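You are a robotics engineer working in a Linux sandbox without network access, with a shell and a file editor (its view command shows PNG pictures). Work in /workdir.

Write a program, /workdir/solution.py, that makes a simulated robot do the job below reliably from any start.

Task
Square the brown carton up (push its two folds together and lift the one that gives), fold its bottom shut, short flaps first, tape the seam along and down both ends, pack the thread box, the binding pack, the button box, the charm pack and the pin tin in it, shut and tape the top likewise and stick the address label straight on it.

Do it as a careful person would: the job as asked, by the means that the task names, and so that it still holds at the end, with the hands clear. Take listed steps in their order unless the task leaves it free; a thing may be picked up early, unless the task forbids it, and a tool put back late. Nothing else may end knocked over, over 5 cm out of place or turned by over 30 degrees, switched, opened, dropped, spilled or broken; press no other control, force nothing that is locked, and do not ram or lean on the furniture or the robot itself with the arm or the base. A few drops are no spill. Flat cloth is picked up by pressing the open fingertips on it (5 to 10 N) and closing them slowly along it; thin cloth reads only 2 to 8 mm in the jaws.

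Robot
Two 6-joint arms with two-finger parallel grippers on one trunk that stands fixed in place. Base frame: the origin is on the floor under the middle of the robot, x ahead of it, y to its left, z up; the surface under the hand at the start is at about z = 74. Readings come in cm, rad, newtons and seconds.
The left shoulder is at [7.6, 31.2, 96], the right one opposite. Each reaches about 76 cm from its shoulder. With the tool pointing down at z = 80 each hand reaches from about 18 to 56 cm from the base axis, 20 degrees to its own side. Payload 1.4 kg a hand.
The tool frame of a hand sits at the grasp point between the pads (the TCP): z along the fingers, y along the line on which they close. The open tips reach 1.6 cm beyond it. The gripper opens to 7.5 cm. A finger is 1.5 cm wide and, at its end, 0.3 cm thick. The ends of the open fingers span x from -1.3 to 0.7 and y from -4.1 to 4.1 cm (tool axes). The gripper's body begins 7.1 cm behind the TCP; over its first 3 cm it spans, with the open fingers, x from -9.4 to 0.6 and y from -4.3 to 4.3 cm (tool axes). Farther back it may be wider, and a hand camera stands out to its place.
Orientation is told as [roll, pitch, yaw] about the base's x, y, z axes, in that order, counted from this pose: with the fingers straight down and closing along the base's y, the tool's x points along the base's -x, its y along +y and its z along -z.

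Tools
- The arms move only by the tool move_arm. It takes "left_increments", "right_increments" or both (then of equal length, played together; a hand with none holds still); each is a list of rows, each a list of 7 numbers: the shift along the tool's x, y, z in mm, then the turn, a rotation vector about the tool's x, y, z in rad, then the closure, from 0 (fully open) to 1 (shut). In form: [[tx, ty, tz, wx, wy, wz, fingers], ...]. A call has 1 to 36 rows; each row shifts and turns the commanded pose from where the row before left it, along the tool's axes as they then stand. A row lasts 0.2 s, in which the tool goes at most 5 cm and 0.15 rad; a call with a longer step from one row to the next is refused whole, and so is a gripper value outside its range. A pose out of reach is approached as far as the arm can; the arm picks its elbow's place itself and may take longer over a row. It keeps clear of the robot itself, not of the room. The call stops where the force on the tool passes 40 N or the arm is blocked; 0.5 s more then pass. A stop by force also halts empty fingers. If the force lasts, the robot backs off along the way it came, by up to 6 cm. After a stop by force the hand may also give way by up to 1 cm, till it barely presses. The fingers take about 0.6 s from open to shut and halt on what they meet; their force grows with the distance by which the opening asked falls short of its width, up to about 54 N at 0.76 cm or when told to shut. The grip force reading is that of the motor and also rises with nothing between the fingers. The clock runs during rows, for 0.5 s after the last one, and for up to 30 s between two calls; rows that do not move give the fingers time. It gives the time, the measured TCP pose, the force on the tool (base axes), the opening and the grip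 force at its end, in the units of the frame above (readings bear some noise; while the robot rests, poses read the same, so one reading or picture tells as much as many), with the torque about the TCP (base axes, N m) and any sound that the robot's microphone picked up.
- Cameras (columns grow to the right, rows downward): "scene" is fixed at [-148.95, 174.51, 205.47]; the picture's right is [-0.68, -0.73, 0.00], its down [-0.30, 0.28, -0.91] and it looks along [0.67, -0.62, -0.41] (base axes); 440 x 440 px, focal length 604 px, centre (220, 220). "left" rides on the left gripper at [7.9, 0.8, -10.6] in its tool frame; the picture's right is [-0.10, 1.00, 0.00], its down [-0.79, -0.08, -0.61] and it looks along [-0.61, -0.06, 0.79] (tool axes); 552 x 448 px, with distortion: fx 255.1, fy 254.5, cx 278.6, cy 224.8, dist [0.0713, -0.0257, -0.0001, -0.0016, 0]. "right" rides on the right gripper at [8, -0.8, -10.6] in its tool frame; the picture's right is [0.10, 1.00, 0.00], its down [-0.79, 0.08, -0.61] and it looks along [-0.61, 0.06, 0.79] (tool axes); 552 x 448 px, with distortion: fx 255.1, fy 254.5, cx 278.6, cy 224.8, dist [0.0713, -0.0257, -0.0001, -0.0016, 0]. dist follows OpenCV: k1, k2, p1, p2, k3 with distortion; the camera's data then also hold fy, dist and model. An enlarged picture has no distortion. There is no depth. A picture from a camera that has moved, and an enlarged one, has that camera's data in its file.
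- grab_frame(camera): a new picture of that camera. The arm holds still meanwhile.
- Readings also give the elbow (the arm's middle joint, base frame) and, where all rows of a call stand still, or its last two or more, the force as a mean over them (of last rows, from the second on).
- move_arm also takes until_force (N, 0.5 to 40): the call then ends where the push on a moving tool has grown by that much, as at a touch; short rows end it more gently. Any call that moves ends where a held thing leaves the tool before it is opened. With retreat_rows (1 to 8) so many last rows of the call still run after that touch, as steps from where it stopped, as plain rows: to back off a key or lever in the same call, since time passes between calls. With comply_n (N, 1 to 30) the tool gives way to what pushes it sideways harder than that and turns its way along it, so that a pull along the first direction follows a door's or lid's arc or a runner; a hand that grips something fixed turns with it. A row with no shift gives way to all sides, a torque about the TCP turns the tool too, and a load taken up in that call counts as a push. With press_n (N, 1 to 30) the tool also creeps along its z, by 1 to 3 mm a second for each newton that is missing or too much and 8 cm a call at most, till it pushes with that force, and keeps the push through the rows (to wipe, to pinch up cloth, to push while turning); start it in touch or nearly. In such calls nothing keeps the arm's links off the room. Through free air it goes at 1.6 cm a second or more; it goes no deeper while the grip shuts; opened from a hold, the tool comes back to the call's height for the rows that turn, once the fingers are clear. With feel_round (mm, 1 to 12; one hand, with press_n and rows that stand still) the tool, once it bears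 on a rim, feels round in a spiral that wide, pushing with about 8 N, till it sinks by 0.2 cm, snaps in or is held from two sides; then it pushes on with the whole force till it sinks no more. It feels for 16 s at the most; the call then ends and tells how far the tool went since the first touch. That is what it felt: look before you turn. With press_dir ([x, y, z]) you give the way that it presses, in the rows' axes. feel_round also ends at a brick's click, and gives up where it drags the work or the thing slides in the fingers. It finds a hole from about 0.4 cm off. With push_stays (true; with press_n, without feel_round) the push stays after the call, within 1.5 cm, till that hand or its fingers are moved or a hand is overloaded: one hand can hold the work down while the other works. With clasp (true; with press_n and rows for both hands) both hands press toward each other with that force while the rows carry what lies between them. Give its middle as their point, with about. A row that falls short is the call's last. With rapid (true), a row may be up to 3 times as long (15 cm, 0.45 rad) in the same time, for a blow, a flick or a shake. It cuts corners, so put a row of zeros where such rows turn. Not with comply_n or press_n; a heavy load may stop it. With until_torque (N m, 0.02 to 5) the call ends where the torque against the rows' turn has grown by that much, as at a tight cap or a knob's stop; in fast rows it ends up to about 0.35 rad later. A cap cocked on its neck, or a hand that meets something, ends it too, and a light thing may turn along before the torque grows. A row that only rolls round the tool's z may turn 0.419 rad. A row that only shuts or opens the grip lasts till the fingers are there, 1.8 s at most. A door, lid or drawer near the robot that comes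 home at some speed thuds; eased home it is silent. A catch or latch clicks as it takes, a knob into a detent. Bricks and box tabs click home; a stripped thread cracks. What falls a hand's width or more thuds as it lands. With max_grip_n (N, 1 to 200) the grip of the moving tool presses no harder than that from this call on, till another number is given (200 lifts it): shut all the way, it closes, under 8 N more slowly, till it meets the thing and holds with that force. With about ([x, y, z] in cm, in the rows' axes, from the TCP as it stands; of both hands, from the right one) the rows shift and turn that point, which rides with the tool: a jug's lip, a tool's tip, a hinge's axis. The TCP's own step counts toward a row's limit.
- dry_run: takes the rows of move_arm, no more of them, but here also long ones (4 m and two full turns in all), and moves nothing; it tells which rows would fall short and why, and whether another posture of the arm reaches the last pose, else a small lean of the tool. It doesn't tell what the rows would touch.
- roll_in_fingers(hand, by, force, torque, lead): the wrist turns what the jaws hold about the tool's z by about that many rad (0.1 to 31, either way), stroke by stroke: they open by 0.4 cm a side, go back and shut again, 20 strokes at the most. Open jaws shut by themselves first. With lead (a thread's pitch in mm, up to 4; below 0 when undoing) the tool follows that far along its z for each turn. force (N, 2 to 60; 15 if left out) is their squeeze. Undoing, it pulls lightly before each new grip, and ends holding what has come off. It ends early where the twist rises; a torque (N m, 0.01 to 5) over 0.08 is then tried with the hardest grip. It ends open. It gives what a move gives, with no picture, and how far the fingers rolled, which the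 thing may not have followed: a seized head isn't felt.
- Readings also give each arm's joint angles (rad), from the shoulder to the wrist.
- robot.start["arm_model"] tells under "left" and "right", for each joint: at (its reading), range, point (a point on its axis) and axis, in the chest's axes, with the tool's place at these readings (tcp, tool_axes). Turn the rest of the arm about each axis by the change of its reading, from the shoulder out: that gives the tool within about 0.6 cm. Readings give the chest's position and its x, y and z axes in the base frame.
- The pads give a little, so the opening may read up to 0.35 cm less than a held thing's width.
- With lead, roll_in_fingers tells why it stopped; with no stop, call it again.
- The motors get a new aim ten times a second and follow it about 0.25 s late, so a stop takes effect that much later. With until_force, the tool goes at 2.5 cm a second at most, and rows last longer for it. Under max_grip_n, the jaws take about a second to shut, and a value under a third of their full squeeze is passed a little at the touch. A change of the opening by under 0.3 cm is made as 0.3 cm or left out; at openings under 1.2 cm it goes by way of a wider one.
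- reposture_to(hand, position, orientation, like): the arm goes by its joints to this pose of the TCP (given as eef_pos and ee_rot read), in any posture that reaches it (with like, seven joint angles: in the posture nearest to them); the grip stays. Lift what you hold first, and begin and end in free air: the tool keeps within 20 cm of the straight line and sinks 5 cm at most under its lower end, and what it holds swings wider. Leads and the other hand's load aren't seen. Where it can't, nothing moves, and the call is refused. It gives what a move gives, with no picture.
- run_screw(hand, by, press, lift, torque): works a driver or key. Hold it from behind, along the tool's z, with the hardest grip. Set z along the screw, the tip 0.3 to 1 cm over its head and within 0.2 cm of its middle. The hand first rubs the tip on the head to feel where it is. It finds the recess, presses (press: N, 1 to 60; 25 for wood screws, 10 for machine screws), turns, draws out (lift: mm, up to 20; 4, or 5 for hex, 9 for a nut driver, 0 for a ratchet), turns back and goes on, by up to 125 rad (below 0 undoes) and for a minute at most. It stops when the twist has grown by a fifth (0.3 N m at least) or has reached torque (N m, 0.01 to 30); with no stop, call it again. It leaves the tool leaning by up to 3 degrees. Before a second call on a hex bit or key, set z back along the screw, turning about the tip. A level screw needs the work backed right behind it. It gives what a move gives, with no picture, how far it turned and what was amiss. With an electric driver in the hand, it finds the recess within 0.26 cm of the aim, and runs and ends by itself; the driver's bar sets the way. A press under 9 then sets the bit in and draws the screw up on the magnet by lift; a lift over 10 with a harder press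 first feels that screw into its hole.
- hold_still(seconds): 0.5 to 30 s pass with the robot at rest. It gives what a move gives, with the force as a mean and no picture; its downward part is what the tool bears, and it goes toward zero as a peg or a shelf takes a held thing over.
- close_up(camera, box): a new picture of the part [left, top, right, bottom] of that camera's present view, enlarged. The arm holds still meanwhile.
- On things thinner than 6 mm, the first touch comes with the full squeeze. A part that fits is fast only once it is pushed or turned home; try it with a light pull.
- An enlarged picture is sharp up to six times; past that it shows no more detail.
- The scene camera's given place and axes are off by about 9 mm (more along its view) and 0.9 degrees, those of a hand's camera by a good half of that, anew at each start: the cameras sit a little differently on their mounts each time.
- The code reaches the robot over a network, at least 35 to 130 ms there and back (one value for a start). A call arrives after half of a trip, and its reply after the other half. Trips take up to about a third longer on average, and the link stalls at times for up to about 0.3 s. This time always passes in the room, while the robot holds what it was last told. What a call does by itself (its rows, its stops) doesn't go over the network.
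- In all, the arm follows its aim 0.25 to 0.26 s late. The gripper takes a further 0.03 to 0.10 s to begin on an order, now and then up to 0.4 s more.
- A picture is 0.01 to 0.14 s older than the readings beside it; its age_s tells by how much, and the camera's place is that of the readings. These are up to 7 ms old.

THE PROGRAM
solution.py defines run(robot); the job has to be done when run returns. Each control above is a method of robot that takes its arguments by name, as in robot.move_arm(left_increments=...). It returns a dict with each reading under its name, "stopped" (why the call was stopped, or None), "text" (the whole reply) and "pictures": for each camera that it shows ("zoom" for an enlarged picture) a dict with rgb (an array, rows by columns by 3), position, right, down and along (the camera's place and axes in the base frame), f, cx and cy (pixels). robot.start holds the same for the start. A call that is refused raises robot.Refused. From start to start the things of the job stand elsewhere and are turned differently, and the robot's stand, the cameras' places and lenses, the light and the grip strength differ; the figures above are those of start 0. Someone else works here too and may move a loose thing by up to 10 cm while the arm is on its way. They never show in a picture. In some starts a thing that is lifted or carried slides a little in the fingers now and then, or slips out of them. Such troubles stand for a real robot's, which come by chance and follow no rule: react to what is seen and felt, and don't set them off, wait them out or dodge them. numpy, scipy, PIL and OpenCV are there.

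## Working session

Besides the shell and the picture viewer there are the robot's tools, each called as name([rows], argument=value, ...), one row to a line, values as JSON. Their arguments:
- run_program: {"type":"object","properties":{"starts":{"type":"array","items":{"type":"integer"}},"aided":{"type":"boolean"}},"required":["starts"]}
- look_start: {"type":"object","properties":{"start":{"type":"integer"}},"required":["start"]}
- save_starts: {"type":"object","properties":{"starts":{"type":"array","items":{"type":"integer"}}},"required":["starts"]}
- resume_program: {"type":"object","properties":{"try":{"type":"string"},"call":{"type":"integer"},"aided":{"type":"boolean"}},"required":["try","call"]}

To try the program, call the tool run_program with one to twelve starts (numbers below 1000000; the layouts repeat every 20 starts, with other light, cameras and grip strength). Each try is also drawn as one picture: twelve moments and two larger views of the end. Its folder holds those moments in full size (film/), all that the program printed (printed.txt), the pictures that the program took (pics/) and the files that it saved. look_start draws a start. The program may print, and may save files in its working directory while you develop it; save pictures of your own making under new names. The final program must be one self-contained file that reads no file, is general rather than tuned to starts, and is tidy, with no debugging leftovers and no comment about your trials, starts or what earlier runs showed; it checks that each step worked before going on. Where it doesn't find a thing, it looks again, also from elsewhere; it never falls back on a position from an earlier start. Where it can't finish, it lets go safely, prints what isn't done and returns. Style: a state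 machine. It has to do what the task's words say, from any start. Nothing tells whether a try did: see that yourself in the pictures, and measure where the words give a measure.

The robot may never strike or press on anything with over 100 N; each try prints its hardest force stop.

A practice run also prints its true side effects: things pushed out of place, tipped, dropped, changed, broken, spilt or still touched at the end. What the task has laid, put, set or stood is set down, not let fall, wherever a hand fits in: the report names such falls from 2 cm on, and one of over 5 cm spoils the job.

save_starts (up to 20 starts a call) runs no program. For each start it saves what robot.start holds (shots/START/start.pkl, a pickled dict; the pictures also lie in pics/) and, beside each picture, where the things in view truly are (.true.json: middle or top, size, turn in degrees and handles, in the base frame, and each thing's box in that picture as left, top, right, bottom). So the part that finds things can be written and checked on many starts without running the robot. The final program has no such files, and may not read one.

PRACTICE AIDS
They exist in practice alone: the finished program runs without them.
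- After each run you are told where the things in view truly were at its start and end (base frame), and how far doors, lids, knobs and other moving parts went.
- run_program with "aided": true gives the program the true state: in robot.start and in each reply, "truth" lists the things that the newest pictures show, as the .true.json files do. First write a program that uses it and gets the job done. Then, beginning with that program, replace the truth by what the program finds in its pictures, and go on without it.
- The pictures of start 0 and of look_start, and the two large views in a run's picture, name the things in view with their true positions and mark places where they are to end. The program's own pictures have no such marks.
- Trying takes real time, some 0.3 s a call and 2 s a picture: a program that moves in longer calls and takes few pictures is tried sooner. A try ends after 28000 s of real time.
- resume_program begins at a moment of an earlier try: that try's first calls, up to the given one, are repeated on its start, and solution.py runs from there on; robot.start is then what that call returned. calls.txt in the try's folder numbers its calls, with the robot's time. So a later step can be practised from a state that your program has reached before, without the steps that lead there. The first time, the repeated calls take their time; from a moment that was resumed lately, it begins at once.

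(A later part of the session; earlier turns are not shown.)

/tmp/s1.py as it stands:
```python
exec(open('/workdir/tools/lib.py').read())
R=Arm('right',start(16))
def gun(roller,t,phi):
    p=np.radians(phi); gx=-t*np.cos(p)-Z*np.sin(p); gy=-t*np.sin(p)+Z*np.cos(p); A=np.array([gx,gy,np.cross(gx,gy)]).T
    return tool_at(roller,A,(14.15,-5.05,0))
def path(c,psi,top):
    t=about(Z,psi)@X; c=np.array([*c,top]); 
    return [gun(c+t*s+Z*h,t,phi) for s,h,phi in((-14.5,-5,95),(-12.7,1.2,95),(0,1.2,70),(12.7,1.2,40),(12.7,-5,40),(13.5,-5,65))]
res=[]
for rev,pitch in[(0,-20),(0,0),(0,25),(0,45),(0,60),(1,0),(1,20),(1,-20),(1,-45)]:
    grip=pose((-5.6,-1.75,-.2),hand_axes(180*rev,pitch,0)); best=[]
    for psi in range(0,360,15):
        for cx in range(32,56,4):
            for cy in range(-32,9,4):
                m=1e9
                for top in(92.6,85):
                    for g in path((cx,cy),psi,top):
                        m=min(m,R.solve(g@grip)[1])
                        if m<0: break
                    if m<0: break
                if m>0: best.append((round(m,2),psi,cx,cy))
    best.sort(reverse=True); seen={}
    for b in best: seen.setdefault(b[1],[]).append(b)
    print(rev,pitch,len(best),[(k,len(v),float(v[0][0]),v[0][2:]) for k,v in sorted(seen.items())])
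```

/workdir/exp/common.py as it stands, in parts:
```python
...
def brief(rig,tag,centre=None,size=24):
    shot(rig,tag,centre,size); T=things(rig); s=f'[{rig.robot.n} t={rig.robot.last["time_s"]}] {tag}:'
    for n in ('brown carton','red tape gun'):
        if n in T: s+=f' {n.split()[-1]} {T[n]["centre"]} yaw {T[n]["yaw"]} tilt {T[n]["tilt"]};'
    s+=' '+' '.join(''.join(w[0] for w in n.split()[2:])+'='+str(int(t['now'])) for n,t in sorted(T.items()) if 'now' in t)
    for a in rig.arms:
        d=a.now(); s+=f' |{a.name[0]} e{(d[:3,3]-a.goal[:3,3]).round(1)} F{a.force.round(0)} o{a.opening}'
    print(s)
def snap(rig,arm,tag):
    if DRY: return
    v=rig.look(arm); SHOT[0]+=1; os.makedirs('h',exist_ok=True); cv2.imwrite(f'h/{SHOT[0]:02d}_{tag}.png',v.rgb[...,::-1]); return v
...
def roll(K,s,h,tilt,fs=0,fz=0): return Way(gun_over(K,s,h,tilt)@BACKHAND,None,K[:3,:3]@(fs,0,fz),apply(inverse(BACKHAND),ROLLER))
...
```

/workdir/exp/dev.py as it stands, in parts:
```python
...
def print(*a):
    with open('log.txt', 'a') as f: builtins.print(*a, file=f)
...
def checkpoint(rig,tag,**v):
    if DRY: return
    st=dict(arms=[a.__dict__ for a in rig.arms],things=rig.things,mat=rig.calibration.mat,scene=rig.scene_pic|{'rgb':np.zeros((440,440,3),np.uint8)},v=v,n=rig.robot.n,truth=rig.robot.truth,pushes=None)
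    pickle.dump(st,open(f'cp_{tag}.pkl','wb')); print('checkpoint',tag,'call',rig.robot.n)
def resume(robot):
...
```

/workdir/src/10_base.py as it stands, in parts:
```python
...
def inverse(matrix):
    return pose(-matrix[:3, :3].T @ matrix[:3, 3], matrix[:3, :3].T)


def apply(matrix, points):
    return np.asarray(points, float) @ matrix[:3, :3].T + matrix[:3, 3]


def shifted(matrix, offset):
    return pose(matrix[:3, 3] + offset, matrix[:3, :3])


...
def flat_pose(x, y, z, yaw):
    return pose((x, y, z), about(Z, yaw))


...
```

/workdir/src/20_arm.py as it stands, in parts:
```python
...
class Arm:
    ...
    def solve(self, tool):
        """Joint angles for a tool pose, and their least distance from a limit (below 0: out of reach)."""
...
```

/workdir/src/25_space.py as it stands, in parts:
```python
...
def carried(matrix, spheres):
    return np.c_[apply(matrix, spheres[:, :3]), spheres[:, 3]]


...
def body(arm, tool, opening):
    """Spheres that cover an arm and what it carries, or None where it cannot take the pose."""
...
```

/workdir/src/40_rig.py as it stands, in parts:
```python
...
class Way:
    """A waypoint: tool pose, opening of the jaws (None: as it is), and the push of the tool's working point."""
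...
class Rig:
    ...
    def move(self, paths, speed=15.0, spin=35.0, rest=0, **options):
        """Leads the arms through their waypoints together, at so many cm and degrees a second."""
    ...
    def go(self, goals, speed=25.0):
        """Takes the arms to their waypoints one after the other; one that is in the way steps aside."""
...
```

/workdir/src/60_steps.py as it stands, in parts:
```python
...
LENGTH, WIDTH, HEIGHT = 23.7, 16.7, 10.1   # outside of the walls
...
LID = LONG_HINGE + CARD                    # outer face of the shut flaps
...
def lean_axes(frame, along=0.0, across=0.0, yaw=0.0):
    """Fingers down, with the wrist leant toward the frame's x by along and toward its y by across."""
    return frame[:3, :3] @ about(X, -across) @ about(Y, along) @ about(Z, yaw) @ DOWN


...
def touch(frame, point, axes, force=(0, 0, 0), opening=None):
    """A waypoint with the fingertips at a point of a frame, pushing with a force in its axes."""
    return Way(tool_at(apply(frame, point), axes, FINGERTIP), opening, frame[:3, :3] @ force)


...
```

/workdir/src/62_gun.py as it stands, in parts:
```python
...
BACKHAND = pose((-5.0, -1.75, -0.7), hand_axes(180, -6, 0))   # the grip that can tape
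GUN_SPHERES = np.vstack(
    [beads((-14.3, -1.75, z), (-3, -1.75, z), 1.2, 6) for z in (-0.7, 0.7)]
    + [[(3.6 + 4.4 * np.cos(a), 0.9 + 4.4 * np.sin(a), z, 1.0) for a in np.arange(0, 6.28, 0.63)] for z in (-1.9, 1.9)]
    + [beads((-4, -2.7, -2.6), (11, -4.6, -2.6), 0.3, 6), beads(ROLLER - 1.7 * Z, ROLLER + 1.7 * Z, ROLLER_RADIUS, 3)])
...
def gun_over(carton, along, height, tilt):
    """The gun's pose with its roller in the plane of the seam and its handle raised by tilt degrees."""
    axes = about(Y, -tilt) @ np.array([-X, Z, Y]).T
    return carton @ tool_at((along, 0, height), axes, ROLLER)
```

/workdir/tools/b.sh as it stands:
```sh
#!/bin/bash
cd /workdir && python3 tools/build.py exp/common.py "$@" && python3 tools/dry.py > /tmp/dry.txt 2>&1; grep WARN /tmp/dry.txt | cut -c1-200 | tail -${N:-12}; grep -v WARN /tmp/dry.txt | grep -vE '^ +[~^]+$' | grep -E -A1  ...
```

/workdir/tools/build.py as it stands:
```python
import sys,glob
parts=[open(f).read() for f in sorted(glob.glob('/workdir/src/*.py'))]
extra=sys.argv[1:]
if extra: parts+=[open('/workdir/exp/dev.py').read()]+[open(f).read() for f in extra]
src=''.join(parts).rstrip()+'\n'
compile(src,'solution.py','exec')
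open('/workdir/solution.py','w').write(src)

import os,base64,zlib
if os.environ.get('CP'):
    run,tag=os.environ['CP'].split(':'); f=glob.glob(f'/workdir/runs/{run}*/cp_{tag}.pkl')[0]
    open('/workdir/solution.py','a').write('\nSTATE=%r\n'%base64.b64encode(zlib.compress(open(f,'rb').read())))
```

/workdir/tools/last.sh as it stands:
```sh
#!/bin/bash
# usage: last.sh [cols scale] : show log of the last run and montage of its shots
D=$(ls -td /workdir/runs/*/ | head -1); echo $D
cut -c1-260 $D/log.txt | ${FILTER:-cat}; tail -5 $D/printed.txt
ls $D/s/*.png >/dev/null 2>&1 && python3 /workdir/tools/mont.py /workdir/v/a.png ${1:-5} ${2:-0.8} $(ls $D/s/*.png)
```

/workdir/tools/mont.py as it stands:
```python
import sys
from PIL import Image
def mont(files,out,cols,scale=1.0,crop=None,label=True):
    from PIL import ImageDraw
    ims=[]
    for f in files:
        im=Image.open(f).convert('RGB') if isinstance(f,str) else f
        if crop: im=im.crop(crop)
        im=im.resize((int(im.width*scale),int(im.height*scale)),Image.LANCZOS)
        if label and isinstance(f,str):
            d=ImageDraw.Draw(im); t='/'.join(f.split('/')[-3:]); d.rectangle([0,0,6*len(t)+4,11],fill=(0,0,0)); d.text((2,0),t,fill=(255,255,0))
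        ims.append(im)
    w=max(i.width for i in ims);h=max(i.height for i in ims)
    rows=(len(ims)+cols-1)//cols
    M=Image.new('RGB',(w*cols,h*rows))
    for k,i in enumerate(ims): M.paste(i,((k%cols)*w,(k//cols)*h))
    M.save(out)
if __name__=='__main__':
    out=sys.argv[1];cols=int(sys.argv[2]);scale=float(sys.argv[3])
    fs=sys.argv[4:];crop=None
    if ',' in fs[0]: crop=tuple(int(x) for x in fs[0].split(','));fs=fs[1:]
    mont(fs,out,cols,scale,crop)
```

resume_program(try="035_start16", call=140, aided=true)

```text
start 16: the program ran to its end; ended at 259 s after 13 calls; force stops 0; side effects: kit carton back bottom is still touched; kit carton front bottom is still touched; kit gun is still touched; picture: runs/036_start16/film.png
truly, at the start (base frame, cm): brown carton middle [39.5, -8.5, 74.2], turned -90.0 degrees; thread box middle [56.0, 25.0, 76.1], turned -90.0 degrees; brown carton inside top [35.0, -8.5, 82.3], turned -90.0 degrees; binding pack middle [47.0, 25.0, 75.6], turned -90.0 degrees; button box middle [38.0, 26.0, 75.9], turned -90.0 degrees; charm pack middle [53.0, 14.3, 75.8], turned -90.0 degrees; pin tin middle [41.0, 14.5, 75.7], turned -90.0 degrees; address label middle [59.9, -31.0, 81.5], turned -90.0 degrees; brown carton front bottom flap middle [30.4, -8.5, 74.2], turned to 0.0 degrees (shut 90.0, open 0.0); brown carton left bottom flap middle [30.8, -5.0, 74.8], turned to 0.0 degrees (shut 90.0, open 0.0); brown carton left wall middle [39.5, -5.0, 74.8], turned to 2.0 degrees (shut 90.0, open 0.0); brown carton back bottom flap middle [30.4, -24.5, 75.1], turned to 0.0 degrees (shut 90.0, open 0.0); order board middle [47.0, 20.5, 74.3], turned -90.0 degrees; brown carton back wall middle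 [39.5, -24.5, 75.1], turned to 178.0 degrees (shut 90.0, open 0.0); brown carton right bottom flap middle [30.8, -28.0, 74.5], turned to -0.0 degrees (shut 90.0, open 0.0); brown carton right wall middle [39.5, -28.0, 74.5], turned to 2.0 degrees (shut 90.0, open 0.0)
truly, at the end (base frame, cm): brown carton middle [36.3, -15.5, 87.1], turned -51.0 degrees; brown carton inside top [42.7, -10.4, 91.6], turned -51.0 degrees; button box middle [38.0, 26.0, 75.9], turned -90.0 degrees; address label middle [59.9, -31.0, 81.5], turned -90.0 degrees; brown carton left bottom flap middle [37.9, -4.5, 91.8], turned to 90.0 degrees (shut 90.0, open 0.0); brown carton front bottom flap middle [39.5, -13.0, 92.2], turned to 90.3 degrees (shut 90.0, open 0.0); brown carton back bottom flap middle [46.0, -7.9, 92.2], turned to 90.3 degrees (shut 90.0, open 0.0); red tape gun middle [56.3, -28.7, 110.7], turned 108.0 degrees; brown carton right bottom flap middle [47.5, -16.4, 91.8], turned to 90.0 degrees (shut 90.0, open 0.0); brown carton back wall middle [49.2, -5.4, 87.1], turned to 90.6 degrees (shut 90.0, open 0.0); brown carton left top flap middle [35.4, -1.3, 78.4], turned to -0.0 degrees (shut 90.0, open 0.0); brown carton right wall middle [50.0, -19.6, 87.1], turned to 89.4 degrees (shut 90.0, open 0.0); brown carton front top flap middle [36.3, -15.5, 78.0], turned to 0.5 degrees (shut 90.0, open 0.0); brown carton back top flap middle [49.0, -5.5, 78.0], turned to 1.9 degrees (shut 90.0, open 0.0); brown carton right top flap middle [50.0, -19.6, 78.4], turned to -0.0 degrees (shut 90.0, open 0.0); order board middle [47.0, 20.5, 74.3], turned -90.0 degrees
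truly, parts that move: brown carton front bottom flap turns from 90 (shut) to 0 (open) degrees: 0 at the start, -1.3 to 90.3 on the way, 90.3 at the end; brown carton left bottom flap turns from 90 (shut) to 0 (open) degrees: 0 at the start, 0 to 90 on the way, 90 at the end; brown carton left wall turns from 90 (shut) to 0 (open) degrees: 2 at the start, 2 to 89.4 on the way, 89.4 at the end; brown carton back bottom flap turns from 90 (shut) to 0 (open) degrees: 0 at the start, -0.2 to 90.3 on the way, 90.3 at the end; brown carton back wall turns from 90 (shut) to 0 (open) degrees: 178 at the start, 89 to 178 on the way, 90.6 at the end; brown carton right bottom flap turns from 90 (shut) to 0 (open) degrees: -0 at the start, -0 to 90 on the way, 90 at the end; brown carton right wall turns from 90 (shut) to 0 (open) degrees: 2 at the start, 2 to 91 on the way, 89.4 at the end; brown carton left top flap turns from 90 (shut) to 0 (open) degrees: -0 at the start, -0 to -0 on the way, -0 at the end
```

```bash
cd /workdir && tools/last.sh 3 1.2
```

```text
/workdir/runs/036_start16/
[143 t=242.5] before: carton [36.3, -15.5, 87.1] yaw -51.0 tilt 90; gun [56.0, -28.4, 100.2] yaw 116.0 tilt 92; bbf=90 btf=1 bw=90 fbf=90 ftf=0 lbf=90 ltf=0 rbf=90 rtf=0 rw=89 |l e[-0.7  0.4 -0.4] F[-0.  1. 22.] o4.96 |r e[-0.1 -0.  -0. ] F[-3.  0. -3.] o2.18
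checkpoint before call 143
[145 t=246.2] 4: carton [36.3, -15.5, 87.1] yaw -51.0 tilt 90; gun [54.4, -26.5, 99.8] yaw 121.0 tilt 91; bbf=90 btf=1 bw=90 fbf=90 ftf=0 lbf=90 ltf=0 rbf=90 rtf=0 rw=89 |l e[-0.7  0.4 -0.4] F[-0.  1. 22.] o4.96 |r e[-0.2  0.1 -0.4] F[ 3. -3. -5.] o2.18
[147 t=249.1] 8: carton [36.3, -15.5, 87.1] yaw -51.0 tilt 90; gun [54.3, -26.4, 99.8] yaw 119.0 tilt 91; bbf=90 btf=1 bw=90 fbf=90 ftf=0 lbf=90 ltf=0 rbf=90 rtf=0 rw=89 |l e[-0.7  0.4 -0.4] F[-1.  1. 22.] o4.96 |r e[-0.4  0.3 -0.5] F[ 5. -6. -4.] o2.18
   ! 148 heard: rip
[149 t=252.1] up: carton [36.3, -15.5, 87.1] yaw -51.0 tilt 90; gun [54.2, -26.4, 103.6] yaw 121.0 tilt 91; bbf=90 btf=1 bw=90 fbf=90 ftf=0 lbf=90 ltf=0 rbf=90 rtf=0 rw=89 |l e[-0.7  0.4 -0.4] F[-1.  1. 22.] o4.96 |r e[-0.5  0.4 -1.1] F[ 5. -5. -6.] o2.21
   ! 150 heard: rip
[151 t=256.4] off: carton [36.3, -15.5, 87.1] yaw -51.0 tilt 90; gun [55.7, -27.7, 106.6] yaw 110.0 tilt 92; bbf=90 btf=1 bw=90 fbf=90 ftf=0 lbf=90 ltf=0 rbf=90 rtf=0 rw=89 |l e[-0.7  0.4 -0.4] F[-1.  0. 22.] o4.96 |r e[-0.2  0.1 -0. ] F[-1.  0. -4.] o2.18
[153 t=258.9] off2: carton [36.3, -15.5, 87.1] yaw -51.0 tilt 90; gun [56.3, -28.7, 110.7] yaw 108.0 tilt 92; bbf=90 btf=1 bw=90 fbf=90 ftf=0 lbf=90 ltf=0 rbf=90 rtf=0 rw=89 |l e[-0.7  0.4 -0.4] F[-0.  1. 22.] o4.96 |r e[-0.2 -0.1  0. ] F[-3.  1. -6.] o2.18
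```

View /workdir/v/a.png

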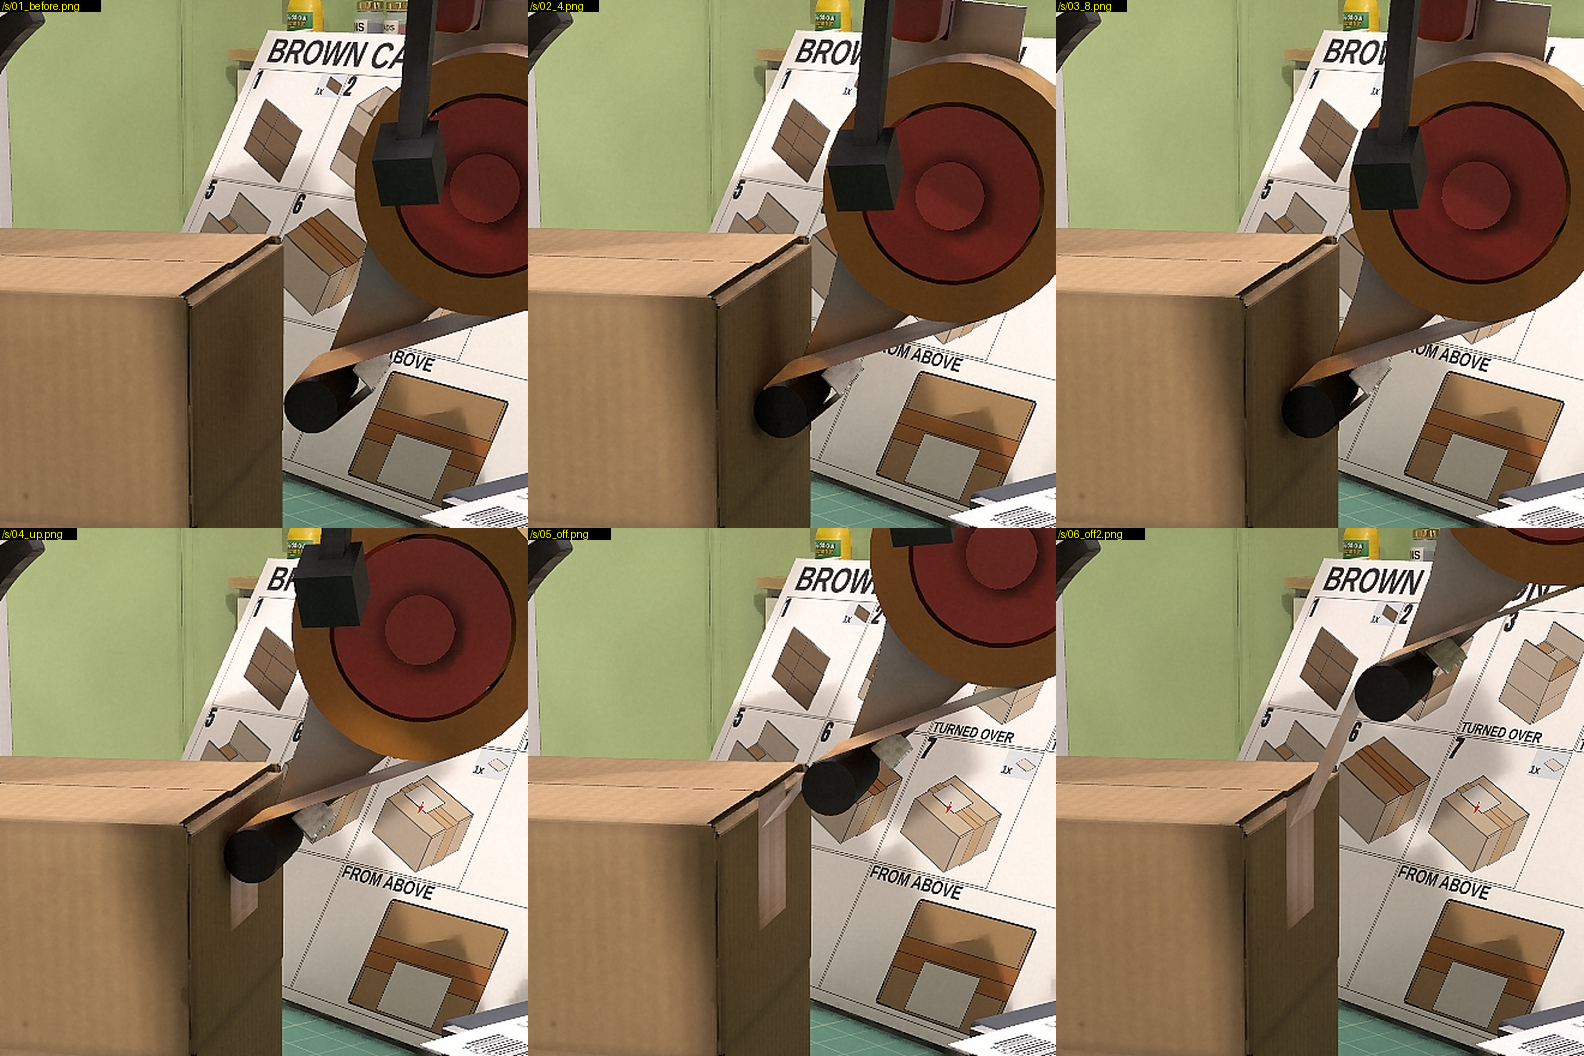

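```bash
cd /workdir; grep -A30 '^def run' runs/031_start16/solution.py | tail -17 | cut -c1-330
```

```text
    K=level(true_frame(rig,K)); print(K[:3,3],heading(K)); rig.things['carton']=carton_blocks(K,90,50); take_gun(rig,G,BACKHAND); brief(rig,'taken',(42,-50,80))
    straddle(rig,K,3,28); rig.things['carton']=carton_blocks(K,90,90); brief(rig,'straddle',K[:3,3],28)
    E=LENGTH/2+1.2; T=LID+1.2; c=K[:3,3]+5*Z
    rig.go({R:roll(K,-E-2.5,LID-5.5,97)},speed=15); rig.things.pop('carton'); brief(rig,'before',c,28); print(things(rig).get('red tape gun'))
    rig.move({R:[roll(K,-E,LID-5.5,97),roll(K,-E,LID-5.5,97,3)]},speed=3,rest=3); brief(rig,'touch',c,28)
    rig.move({R:[roll(K,-E,LID,97,3,1)]},speed=3); brief(rig,'edge',c,28)
    rig.move({R:[roll(K,-E+.35,LID+.85,95,3,-2),roll(K,-E+1.2,T,90,2,-5),roll(K,-8,T,85,2,-12)]},speed=3); brief(rig,'top',c,28); print(rig.robot.last['text'])
    rig.move({L:[Way(L.goal),shifted(L.goal,(-3,4,4))]},speed=6); brief(rig,'free',c,28)
    rig.go({L:touch(K,(0,-6.3,LID+3),lean_axes(K,35,-45,180),opening=0)}); rig.move({L:[touch(K,(0,-6.3,LID+.4),lean_axes(K,35,-45,180),(0,0,-f)) for f in(0,15)]},speed=4)
    for s,t,f in((-2,80,12),(5,60,8),(11,44,5)):
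        rig.move({R:roll(K,s,T,t,2,-f)},speed=4); brief(rig,f'at{s}',c,28)
    rig.move({R:[roll(K,E-1.2,T,42,2,-4),roll(K,E-.35,LID+.85,42,-1,-4),roll(K,E,LID,42,-3,-2),roll(K,E,LID-6.5,42,-3,-2)]},speed=3); brief(rig,'down',c,28)
    for t in(52,62,72):
        b=gun_over(K,0,0,t); reach=max(1.2,-(apply(inverse(K)@b,(13,-2.6,0)))[0])
        rig.move({R:roll(K,LENGTH/2+reach,LID-6.5,t,-4,-2)},speed=3,spin=15); brief(rig,f'cut{t}',c,28)
    rig.move({R:roll(K,E+5,LID-7,60)},speed=3); brief(rig,'off',c,28)
    rig.move({L:[Way(L.goal),shifted(L.goal,(0,5,6))]},speed=6); brief(rig,'end',c,28); print(things(rig))
```

```bash
cd /workdir && cat > exp/e18.py <<'E'
def run(robot):
    rig,v=resume(robot); L,R=rig.arms; K,G=v['K'],v['G']
    E=LENGTH/2+1.2; T=LID+1.2; c=K[:3,3]+5*Z; b=lambda t,c=c,s=20: brief(rig,t,c,s)
    rig.move({R:[roll(K,-E-1.5,LID-6.5,97),roll(K,-E,LID-6.5,97),roll(K,-E,LID-6.5,97,8)]},speed=3,rest=3)
    rig.move({R:[roll(K,-E,LID-5,97,8,3),roll(K,-E,LID,97,8,3)]},speed=3); b('edge')
    rig.move({R:[roll(K,-E+.35,LID+.85,95,7,-2),roll(K,-E+1.2,T,90,4,-8),roll(K,-8,T,85,3,-12)]},speed=3); b('top'); checkpoint(rig,'top',K=K,G=G)
    rig.move({L:[Way(L.goal),shifted(L.goal,(-3,4,4))]},speed=6); b('free')
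    rig.go({L:touch(K,(0,-6.3,LID+3),lean_axes(K,35,-45,180),opening=0)}); rig.move({L:[touch(K,(0,-6.3,LID+.4),lean_axes(K,35,-45,180),(0,0,-f)) for f in(0,15)]},speed=4)
    for s,t,f in((-2,80,12),(5,60,10),(11,44,8)):
        rig.move({R:roll(K,s,T,t,3,-f)},speed=4); b(f'at{s}')
    rig.move({R:[roll(K,E-1.2,T,42,3,-8),roll(K,E-.35,LID+.85,42,-2,-7),roll(K,E,LID,42,-7,-3),roll(K,E,LID-7.5,42,-7,-3)]},speed=3); c=apply(K,(E,0,0)); b('down',c,14); checkpoint(rig,'down',K=K,G=G)
    for t in(52,62,72):
        g=gun_over(K,0,0,t); reach=max(1.2,-(apply(inverse(K)@g,(13,-2.6,0)))[0])
        rig.move({R:roll(K,LENGTH/2+reach,LID-7.5,t,-7,-3)},speed=3,spin=15); b(f'cut{t}',c,14)
    rig.move({R:roll(K,E+5,LID-7,60)},speed=3); b('off',c,14); snap(rig,R,'off'); snap(rig,L,'offl')
    rig.move({L:[Way(L.goal),shifted(L.goal,(0,5,6))]},speed=6); b('end'); checkpoint(rig,'end',K=K,G=G); print(rig.robot.last['text'])
E
CP=036:before tools/b.sh exp/e18.py; grep 'no way' /tmp/dry/log.txt
```

```text
WARN [('run', 1010)] {'arms': 0.4}
dry ok, t=53
```

resume_program(try="036_start16", call=143, aided=true)

```text
start 16: the program ran to its end; ended at 300 s after 29 calls; force stops 0; side effects: kit gun is still touched; picture: runs/037_start16/film.png
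truly, at the start (base frame, cm): brown carton middle [39.5, -8.5, 74.2], turned -90.0 degrees; thread box middle [56.0, 25.0, 76.1], turned -90.0 degrees; brown carton inside top [35.0, -8.5, 82.3], turned -90.0 degrees; binding pack middle [47.0, 25.0, 75.6], turned -90.0 degrees; button box middle [38.0, 26.0, 75.9], turned -90.0 degrees; charm pack middle [53.0, 14.3, 75.8], turned -90.0 degrees; pin tin middle [41.0, 14.5, 75.7], turned -90.0 degrees; address label middle [59.9, -31.0, 81.5], turned -90.0 degrees; brown carton front bottom flap middle [30.4, -8.5, 74.2], turned to 0.0 degrees (shut 90.0, open 0.0); brown carton left bottom flap middle [30.8, -5.0, 74.8], turned to 0.0 degrees (shut 90.0, open 0.0); brown carton left wall middle [39.5, -5.0, 74.8], turned to 2.0 degrees (shut 90.0, open 0.0); brown carton back bottom flap middle [30.4, -24.5, 75.1], turned to 0.0 degrees (shut 90.0, open 0.0); order board middle [47.0, 20.5, 74.3], turned -90.0 degrees; brown carton back wall middle [39.5, -24.5, 75.1], turned to 178.0 degrees (shut 90.0, open 0.0); brown carton right bottom flap middle [30.8, -28.0, 74.5], turned to -0.0 degrees (shut 90.0, open 0.0); brown carton right wall middle [39.5, -28.0, 74.5], turned to 2.0 degrees (shut 90.0, open 0.0)
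truly, at the end (base frame, cm): brown carton middle [36.3, -15.5, 87.1], turned -51.0 degrees; brown carton inside top [42.7, -10.4, 91.6], turned -51.0 degrees; button box middle [38.0, 26.0, 75.9], turned -90.0 degrees; address label middle [59.9, -31.0, 81.5], turned -90.0 degrees; red tape gun middle [29.8, 5.2, 99.7], turned -39.0 degrees; brown carton back bottom flap middle [46.0, -7.9, 92.2], turned to 90.4 degrees (shut 90.0, open 0.0); brown carton left bottom flap middle [38.0, -4.5, 91.7], turned to 91.4 degrees (shut 90.0, open 0.0); brown carton back wall middle [49.2, -5.3, 87.1], turned to 90.6 degrees (shut 90.0, open 0.0); brown carton front bottom flap middle [39.5, -12.9, 92.2], turned to 90.4 degrees (shut 90.0, open 0.0); brown carton left wall middle [35.5, -1.3, 87.1], turned to 89.4 degrees (shut 90.0, open 0.0); brown carton right bottom flap middle [47.6, -16.3, 91.7], turned to 91.1 degrees (shut 90.0, open 0.0); brown carton back top flap middle [49.1, -5.4, 78.0], turned to 2.0 degrees (shut 90.0, open 0.0); brown carton right wall middle [50.1, -19.5, 87.1], turned to 89.4 degrees (shut 90.0, open 0.0); brown carton left top flap middle [35.5, -1.3, 78.4], turned to -0.0 degrees (shut 90.0, open 0.0); brown carton front top flap middle [36.4, -15.4, 78.0], turned to 1.2 degrees (shut 90.0, open 0.0); brown carton right top flap middle [50.1, -19.5, 78.4], turned to -0.0 degrees (shut 90.0, open 0.0)
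truly, parts that move: brown carton front bottom flap turns from 90 (shut) to 0 (open) degrees: 0 at the start, 0 to 90.4 on the way, 90.4 at the end; brown carton left bottom flap turns from 90 (shut) to 0 (open) degrees: 0 at the start, 0 to 91.8 on the way, 91.4 at the end; brown carton left wall turns from 90 (shut) to 0 (open) degrees: 2 at the start, 2 to 89.4 on the way, 89.4 at the end; brown carton back bottom flap turns from 90 (shut) to 0 (open) degrees: 0 at the start, 0 to 90.4 on the way, 90.4 at the end; brown carton back wall turns from 90 (shut) to 0 (open) degrees: 178 at the start, 90.6 to 178 on the way, 90.6 at the end; brown carton right bottom flap turns from 90 (shut) to 0 (open) degrees: -0 at the start, -0 to 91.5 on the way, 91.1 at the end; brown carton right wall turns from 90 (shut) to 0 (open) degrees: 2 at the start, 2 to 89.4 on the way, 89.4 at the end; brown carton left top flap turns from 90 (shut) to 0 (open) degrees: -0 at the start, -0 to -0 on the way, -0 at the end
```

```bash
cd /workdir && FILTER="sed s/[blfr]tf=[-0-9]*//g" tools/last.sh 4 0.9
```

```text
/workdir/runs/037_start16/
   ! 145 heard: rip, rip
[146 t=251.2] edge: carton [36.3, -15.5, 87.1] yaw -51.0 tilt 90; gun [50.5, -21.5, 105.8] yaw 136.0 tilt 90; bbf=90  bw=90 fbf=90  lbf=90  lw=89 rbf=90  rw=89 |l e[-0.7  0.4 -0.4] F[-1.  0. 22.] o4.96 |r e[-3.2  4.   0.2] F[ 1.  0. -2.] o2
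[148 t=256.2] top: carton [36.3, -15.5, 87.1] yaw -51.0 tilt 90; gun [47.2, -18.0, 107.3] yaw 152.0 tilt 89; bbf=90  bw=90 fbf=90  lbf=91  lw=89 rbf=91  rw=89 |l e[-0.7  0.4 -0.4] F[-1.  0. 21.] o4.96 |r e[-1.7  1.6 -0.9] F[-2.  0. 10.] o2.
checkpoint top call 148
[150 t=260.2] free: carton [36.3, -15.5, 87.1] yaw -51.0 tilt 90; gun [47.2, -18.0, 107.3] yaw 152.0 tilt 89; bbf=90  bw=90 fbf=90  lbf=91  lw=89 rbf=91  rw=89 |l e[-0.1 -0.4 -0. ] F[ 0. -2.  0.] o4.9 |r e[-1.7  1.7 -0.8] F[-0. -1. 11.] o2.
   ! 153 heard: snap, rip
[154 t=270.5] at-2: carton [36.3, -15.5, 87.1] yaw -51.0 tilt 90; gun [44.1, -13.7, 108.2] yaw -51.0 tilt 90; bbf=90  bw=90 fbf=90  lbf=91  lw=89 rbf=91  rw=89 |l e[-0.1  0.1 -0.4] F[ 2. -0. 16.] o0.0 |r e[-0.9  0.8 -0.5] F[ 1. -1. 10.] o2.
   ! 155 heard: rip, rip, rip
[156 t=274.8] at5: carton [36.3, -15.5, 87.1] yaw -51.0 tilt 90; gun [36.6, -4.0, 108.4] yaw -49.0 tilt 90; bbf=90  bw=90 fbf=90  lbf=91  lw=89 rbf=91  rw=89 |l e[-0.1  0.1 -0.4] F[ 0. -1. 17.] o0.0 |r e[-0.8  1.   0. ] F[ 1. -2.  6.] o2.18
   ! 157 heard: rip
[158 t=278.4] at11: carton [36.5, -15.3, 87.1] yaw -51.0 tilt 90; gun [31.7, 0.5, 107.9] yaw -54.0 tilt 94; bbf=90  bw=90 fbf=90  lbf=91  lw=89 rbf=91  rw=89 |l e[ 0.   0.2 -0.4] F[ 0. -2. 14.] o0.0 |r e[ 1.3 -1.9  1.8] F[  3. -11.   2.] o
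[160 t=284.3] down: carton [36.6, -15.3, 87.1] yaw -51.0 tilt 90; gun [31.9, 0.0, 102.1] yaw -53.0 tilt 89; bbf=90  bw=90 fbf=90  lbf=91  lw=89 rbf=91  rw=89 |l e[ 0.1  0.2 -0.4] F[ 2. -1. 15.] o0.0 |r e[ 2.2 -3.9  1.4] F[0. 2. 9.] o2.24
checkpoint down call 160
[162 t=286.2] cut52: carton [36.6, -15.3, 87.1] yaw -51.0 tilt 90; gun [33.7, -2.4, 103.6] yaw -54.0 tilt 90; bbf=90  bw=90 fbf=90  lbf=91  lw=89 rbf=91  rw=89 |l e[ 0.   0.2 -0.4] F[ 2. -1. 16.] o0.0 |r e[ 2.4 -4.1  1.8] F[-0.  2. 10.] o2.
   ! 163 heard: snap
[164 t=288.2] cut62: carton [36.6, -15.3, 87.1] yaw -51.0 tilt 90; gun [35.5, -4.6, 105.4] yaw -54.0 tilt 91; bbf=90  bw=90 fbf=90  lbf=91  lw=89 rbf=91  rw=89 |l e[ 0.   0.2 -0.4] F[ 2. -1. 15.] o0.0 |r e[ 2.7 -4.3  3.2] F[-3.  1. 13.] o2.
   ! 165 heard: rip
[166 t=290.1] cut72: carton [36.6, -15.3, 87.1] yaw -51.0 tilt 90; gun [38.0, -6.5, 107.2] yaw -47.0 tilt 98; bbf=90  bw=90 fbf=90  lbf=91  lw=89 rbf=91  rw=89 |l e[ 0.   0.2 -0.4] F[ 3.  1. 15.] o0.0 |r e[ 3.3 -4.5  5.4] F[-1. -0. 12.] o2.
   ! 167 heard: rip, rip, snap
[168 t=295.2] off: carton [36.5, -15.3, 87.1] yaw -51.0 tilt 90; gun [29.8, 5.2, 99.7] yaw -39.0 tilt 96; bbf=90  bw=90 fbf=90  lbf=91  lw=89 rbf=91  rw=89 |l e[ 0.   0.1 -0.4] F[ 1. -0. 16.] o0.0 |r e[ 0.2 -0.2 -0. ] F[ 0. -2. -5.] o2.18
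[172 t=299.7] end: carton [36.3, -15.5, 87.1] yaw -51.0 tilt 90; gun [29.8, 5.2, 99.7] yaw -39.0 tilt 96; bbf=90  bw=90 fbf=90  lbf=91  lw=89 rbf=91  rw=89 |l e[-0.1 -0.1 -0.5] F[-3.  1. -2.] o0.0 |r e[ 0.1 -0.2 -0. ] F[-1. -1. -3.] o2.18
checkpoint end call 172
time_s: 299.7
left_eef_pos: [46.74, -0.13, 99.31]
left_ee_rot: [-0.9, -0.316, -0.377]
left_wrist_force: [-2.8, 0.9, -1.8]
left_torque: [0.02, -0.02, -0.03]
left_opening: 0.0
left_grasp_force: 36.0
left_joint angles: [0.377, 0.918, 0.0, 0.672, 1.234, 0.67, 0.0]
left_elbow: [27.42, 21.5, 112.01]
right_eef_pos: [27.68, 8.67, 103.69]
right_ee_rot: [-1.405, -1.023, 2.014]
right_wrist_force: [-0.6, -1.4, -3.2]
right_torque: [0.21, 0.14, 0.03]
right_opening: 2.18
right_grasp_force: 50.3
right_joint angles: [1.356, 0.044, 0.0, 2.292, -0.644, 2.339, -0.459]
right_elbow: [6.71, -26.91, 122.42]
left joints allow a turn about the tool's z of: [2.094, -2.094]
chest position: [0.01, -0.02, 96.0]
chest axes: [[1.0, 0.0, 0.0], [0.0, 1.0, 0.0], [0.0, 0.0, 1.0]]
```

View /workdir/v/a.png

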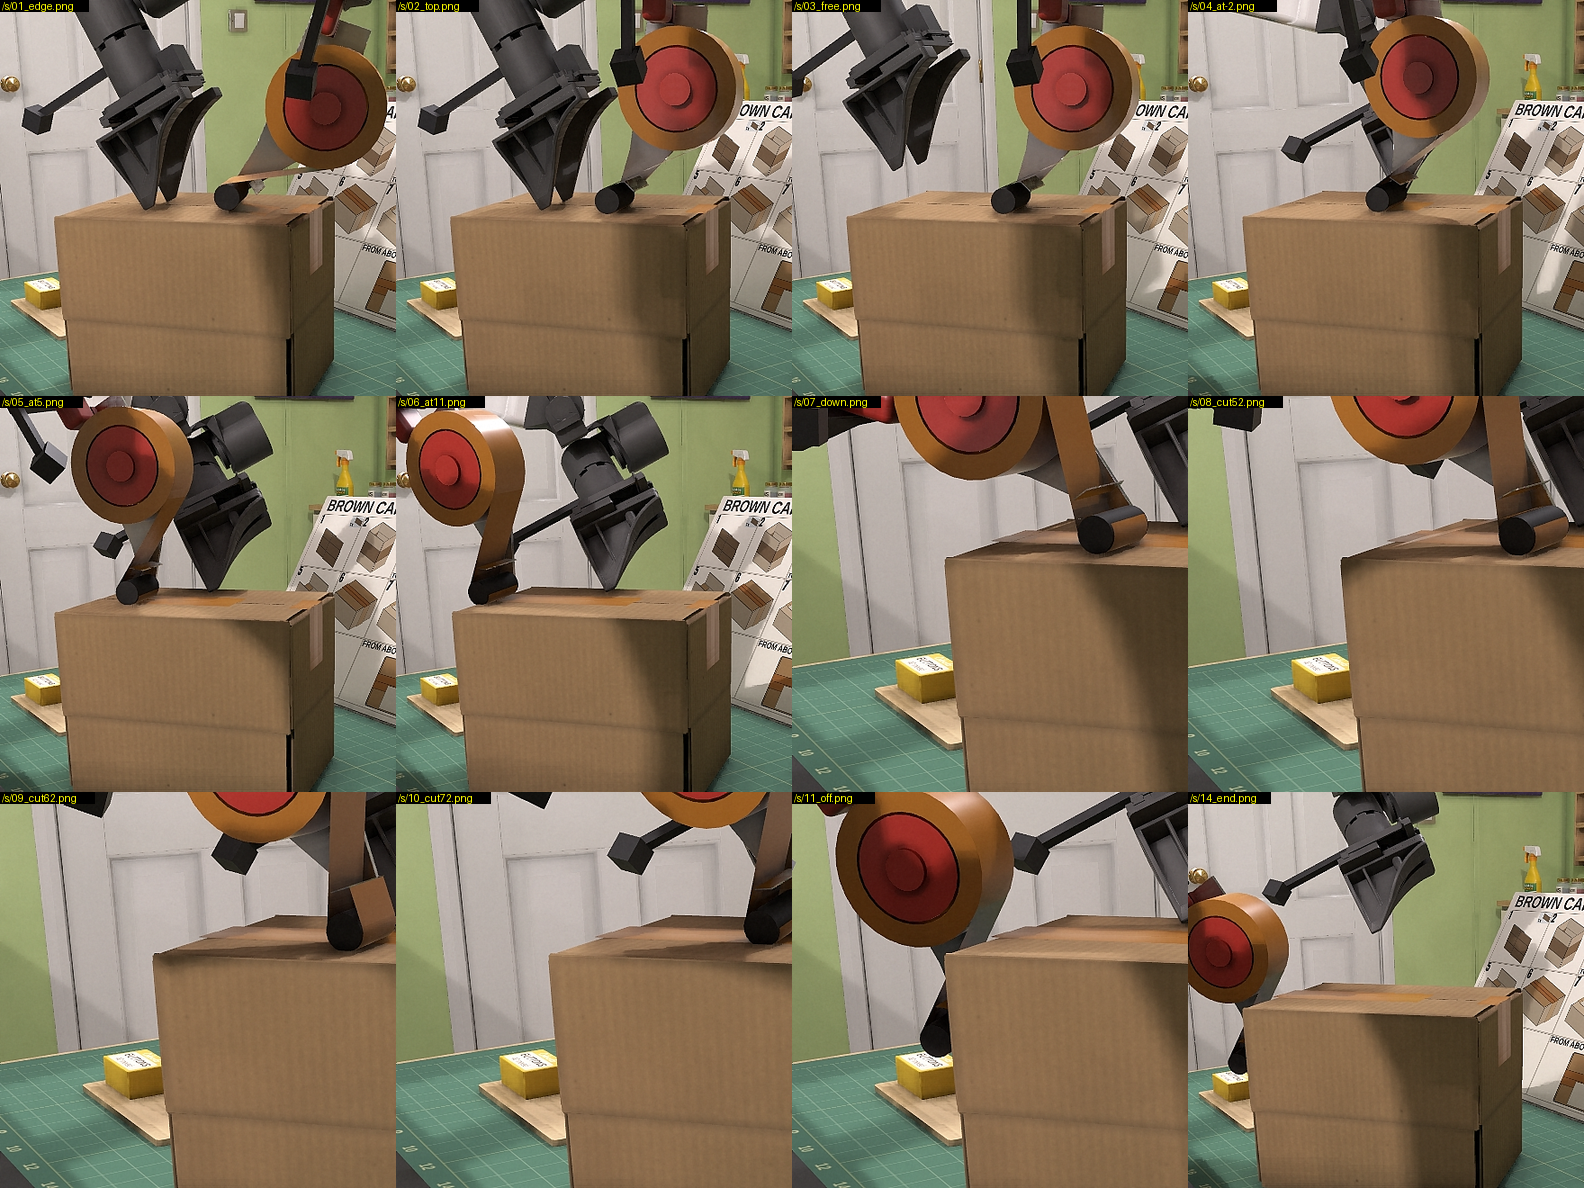

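```bash
cd /workdir
cat > exp/s11.py <<'E'
exec(open('/workdir/exp/s1.py').read())
K=flat_pose(42.6,-10.3,87.1,129); R.cargo=carried(inverse(BACKHAND),GUN_SPHERES)
wl=touch(K,(0,-6.3,LID+.4),lean_axes(K,35,-45,180)); SL=body(L,wl.tool,0)
for s,h,t in((5,6.65,60),(8,6.65,52),(11,6.65,44),(13,6.65,42),(13,-2,42)):
    T=gun_over(K,s,h,t)@BACKHAND; S=body(R,T,2.2); D=cdist(S[:,:3],SL[:,:3])-S[:,3:]-SL[:,3]; i,j=np.unravel_index(D.argmin(),D.shape); print(s,h,t,D.min().round(1),i,len(S),S[i],j,len(SL),SL[j],R.solve(T)[0])
E
python3 exp/s11.py; python3 tools/mont.py v/b.png 2 1.4 runs/037_start16/h/*.png; ls runs/037_start16/film | head -20
```

```text
5 6.65 60 4.7 83 101 [40.8 -5.3 93.8  1.2] 0 60 [46.8 -4.1 94.5  0.3] [ 1.  -0.3  2.2 -0.3  1.9 -0.5]
8 6.65 52 6.1 57 101 [ 39.6  -3.6 102.3   1. ] 34 60 [ 47.2   0.3 101.1   1.4] [ 1.2 -0.2  2.2 -0.4  2.1 -0.6]
11 6.65 44 3.2 45 101 [ 24.8  12.8 115.9   1.2] 56 60 [ 27.1  19.5 111.3   4. ] [ 1.3 -0.1  2.2 -0.5  2.3 -0.7]
13 6.65 42 1.8 46 101 [ 24.1  13.7 113.7   1.2] 56 60 [ 27.1  19.5 111.3   4. ] [ 1.4  0.   2.1 -0.5  2.4 -0.8]
13 -2 42 1.5 45 101 [ 23.   15.  106.6   1.2] 57 60 [ 23.6  21.3 108.8   4. ] [ 1.4  0.2  2.3 -0.9  2.4 -0.8]
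00_231s.png
01_231s.png
02_247s.png
03_247s.png
04_264s.png
05_264s.png
06_278s.png
07_278s.png
08_295s.png
09_295s.png
10_300s.png
11_300s.png
```

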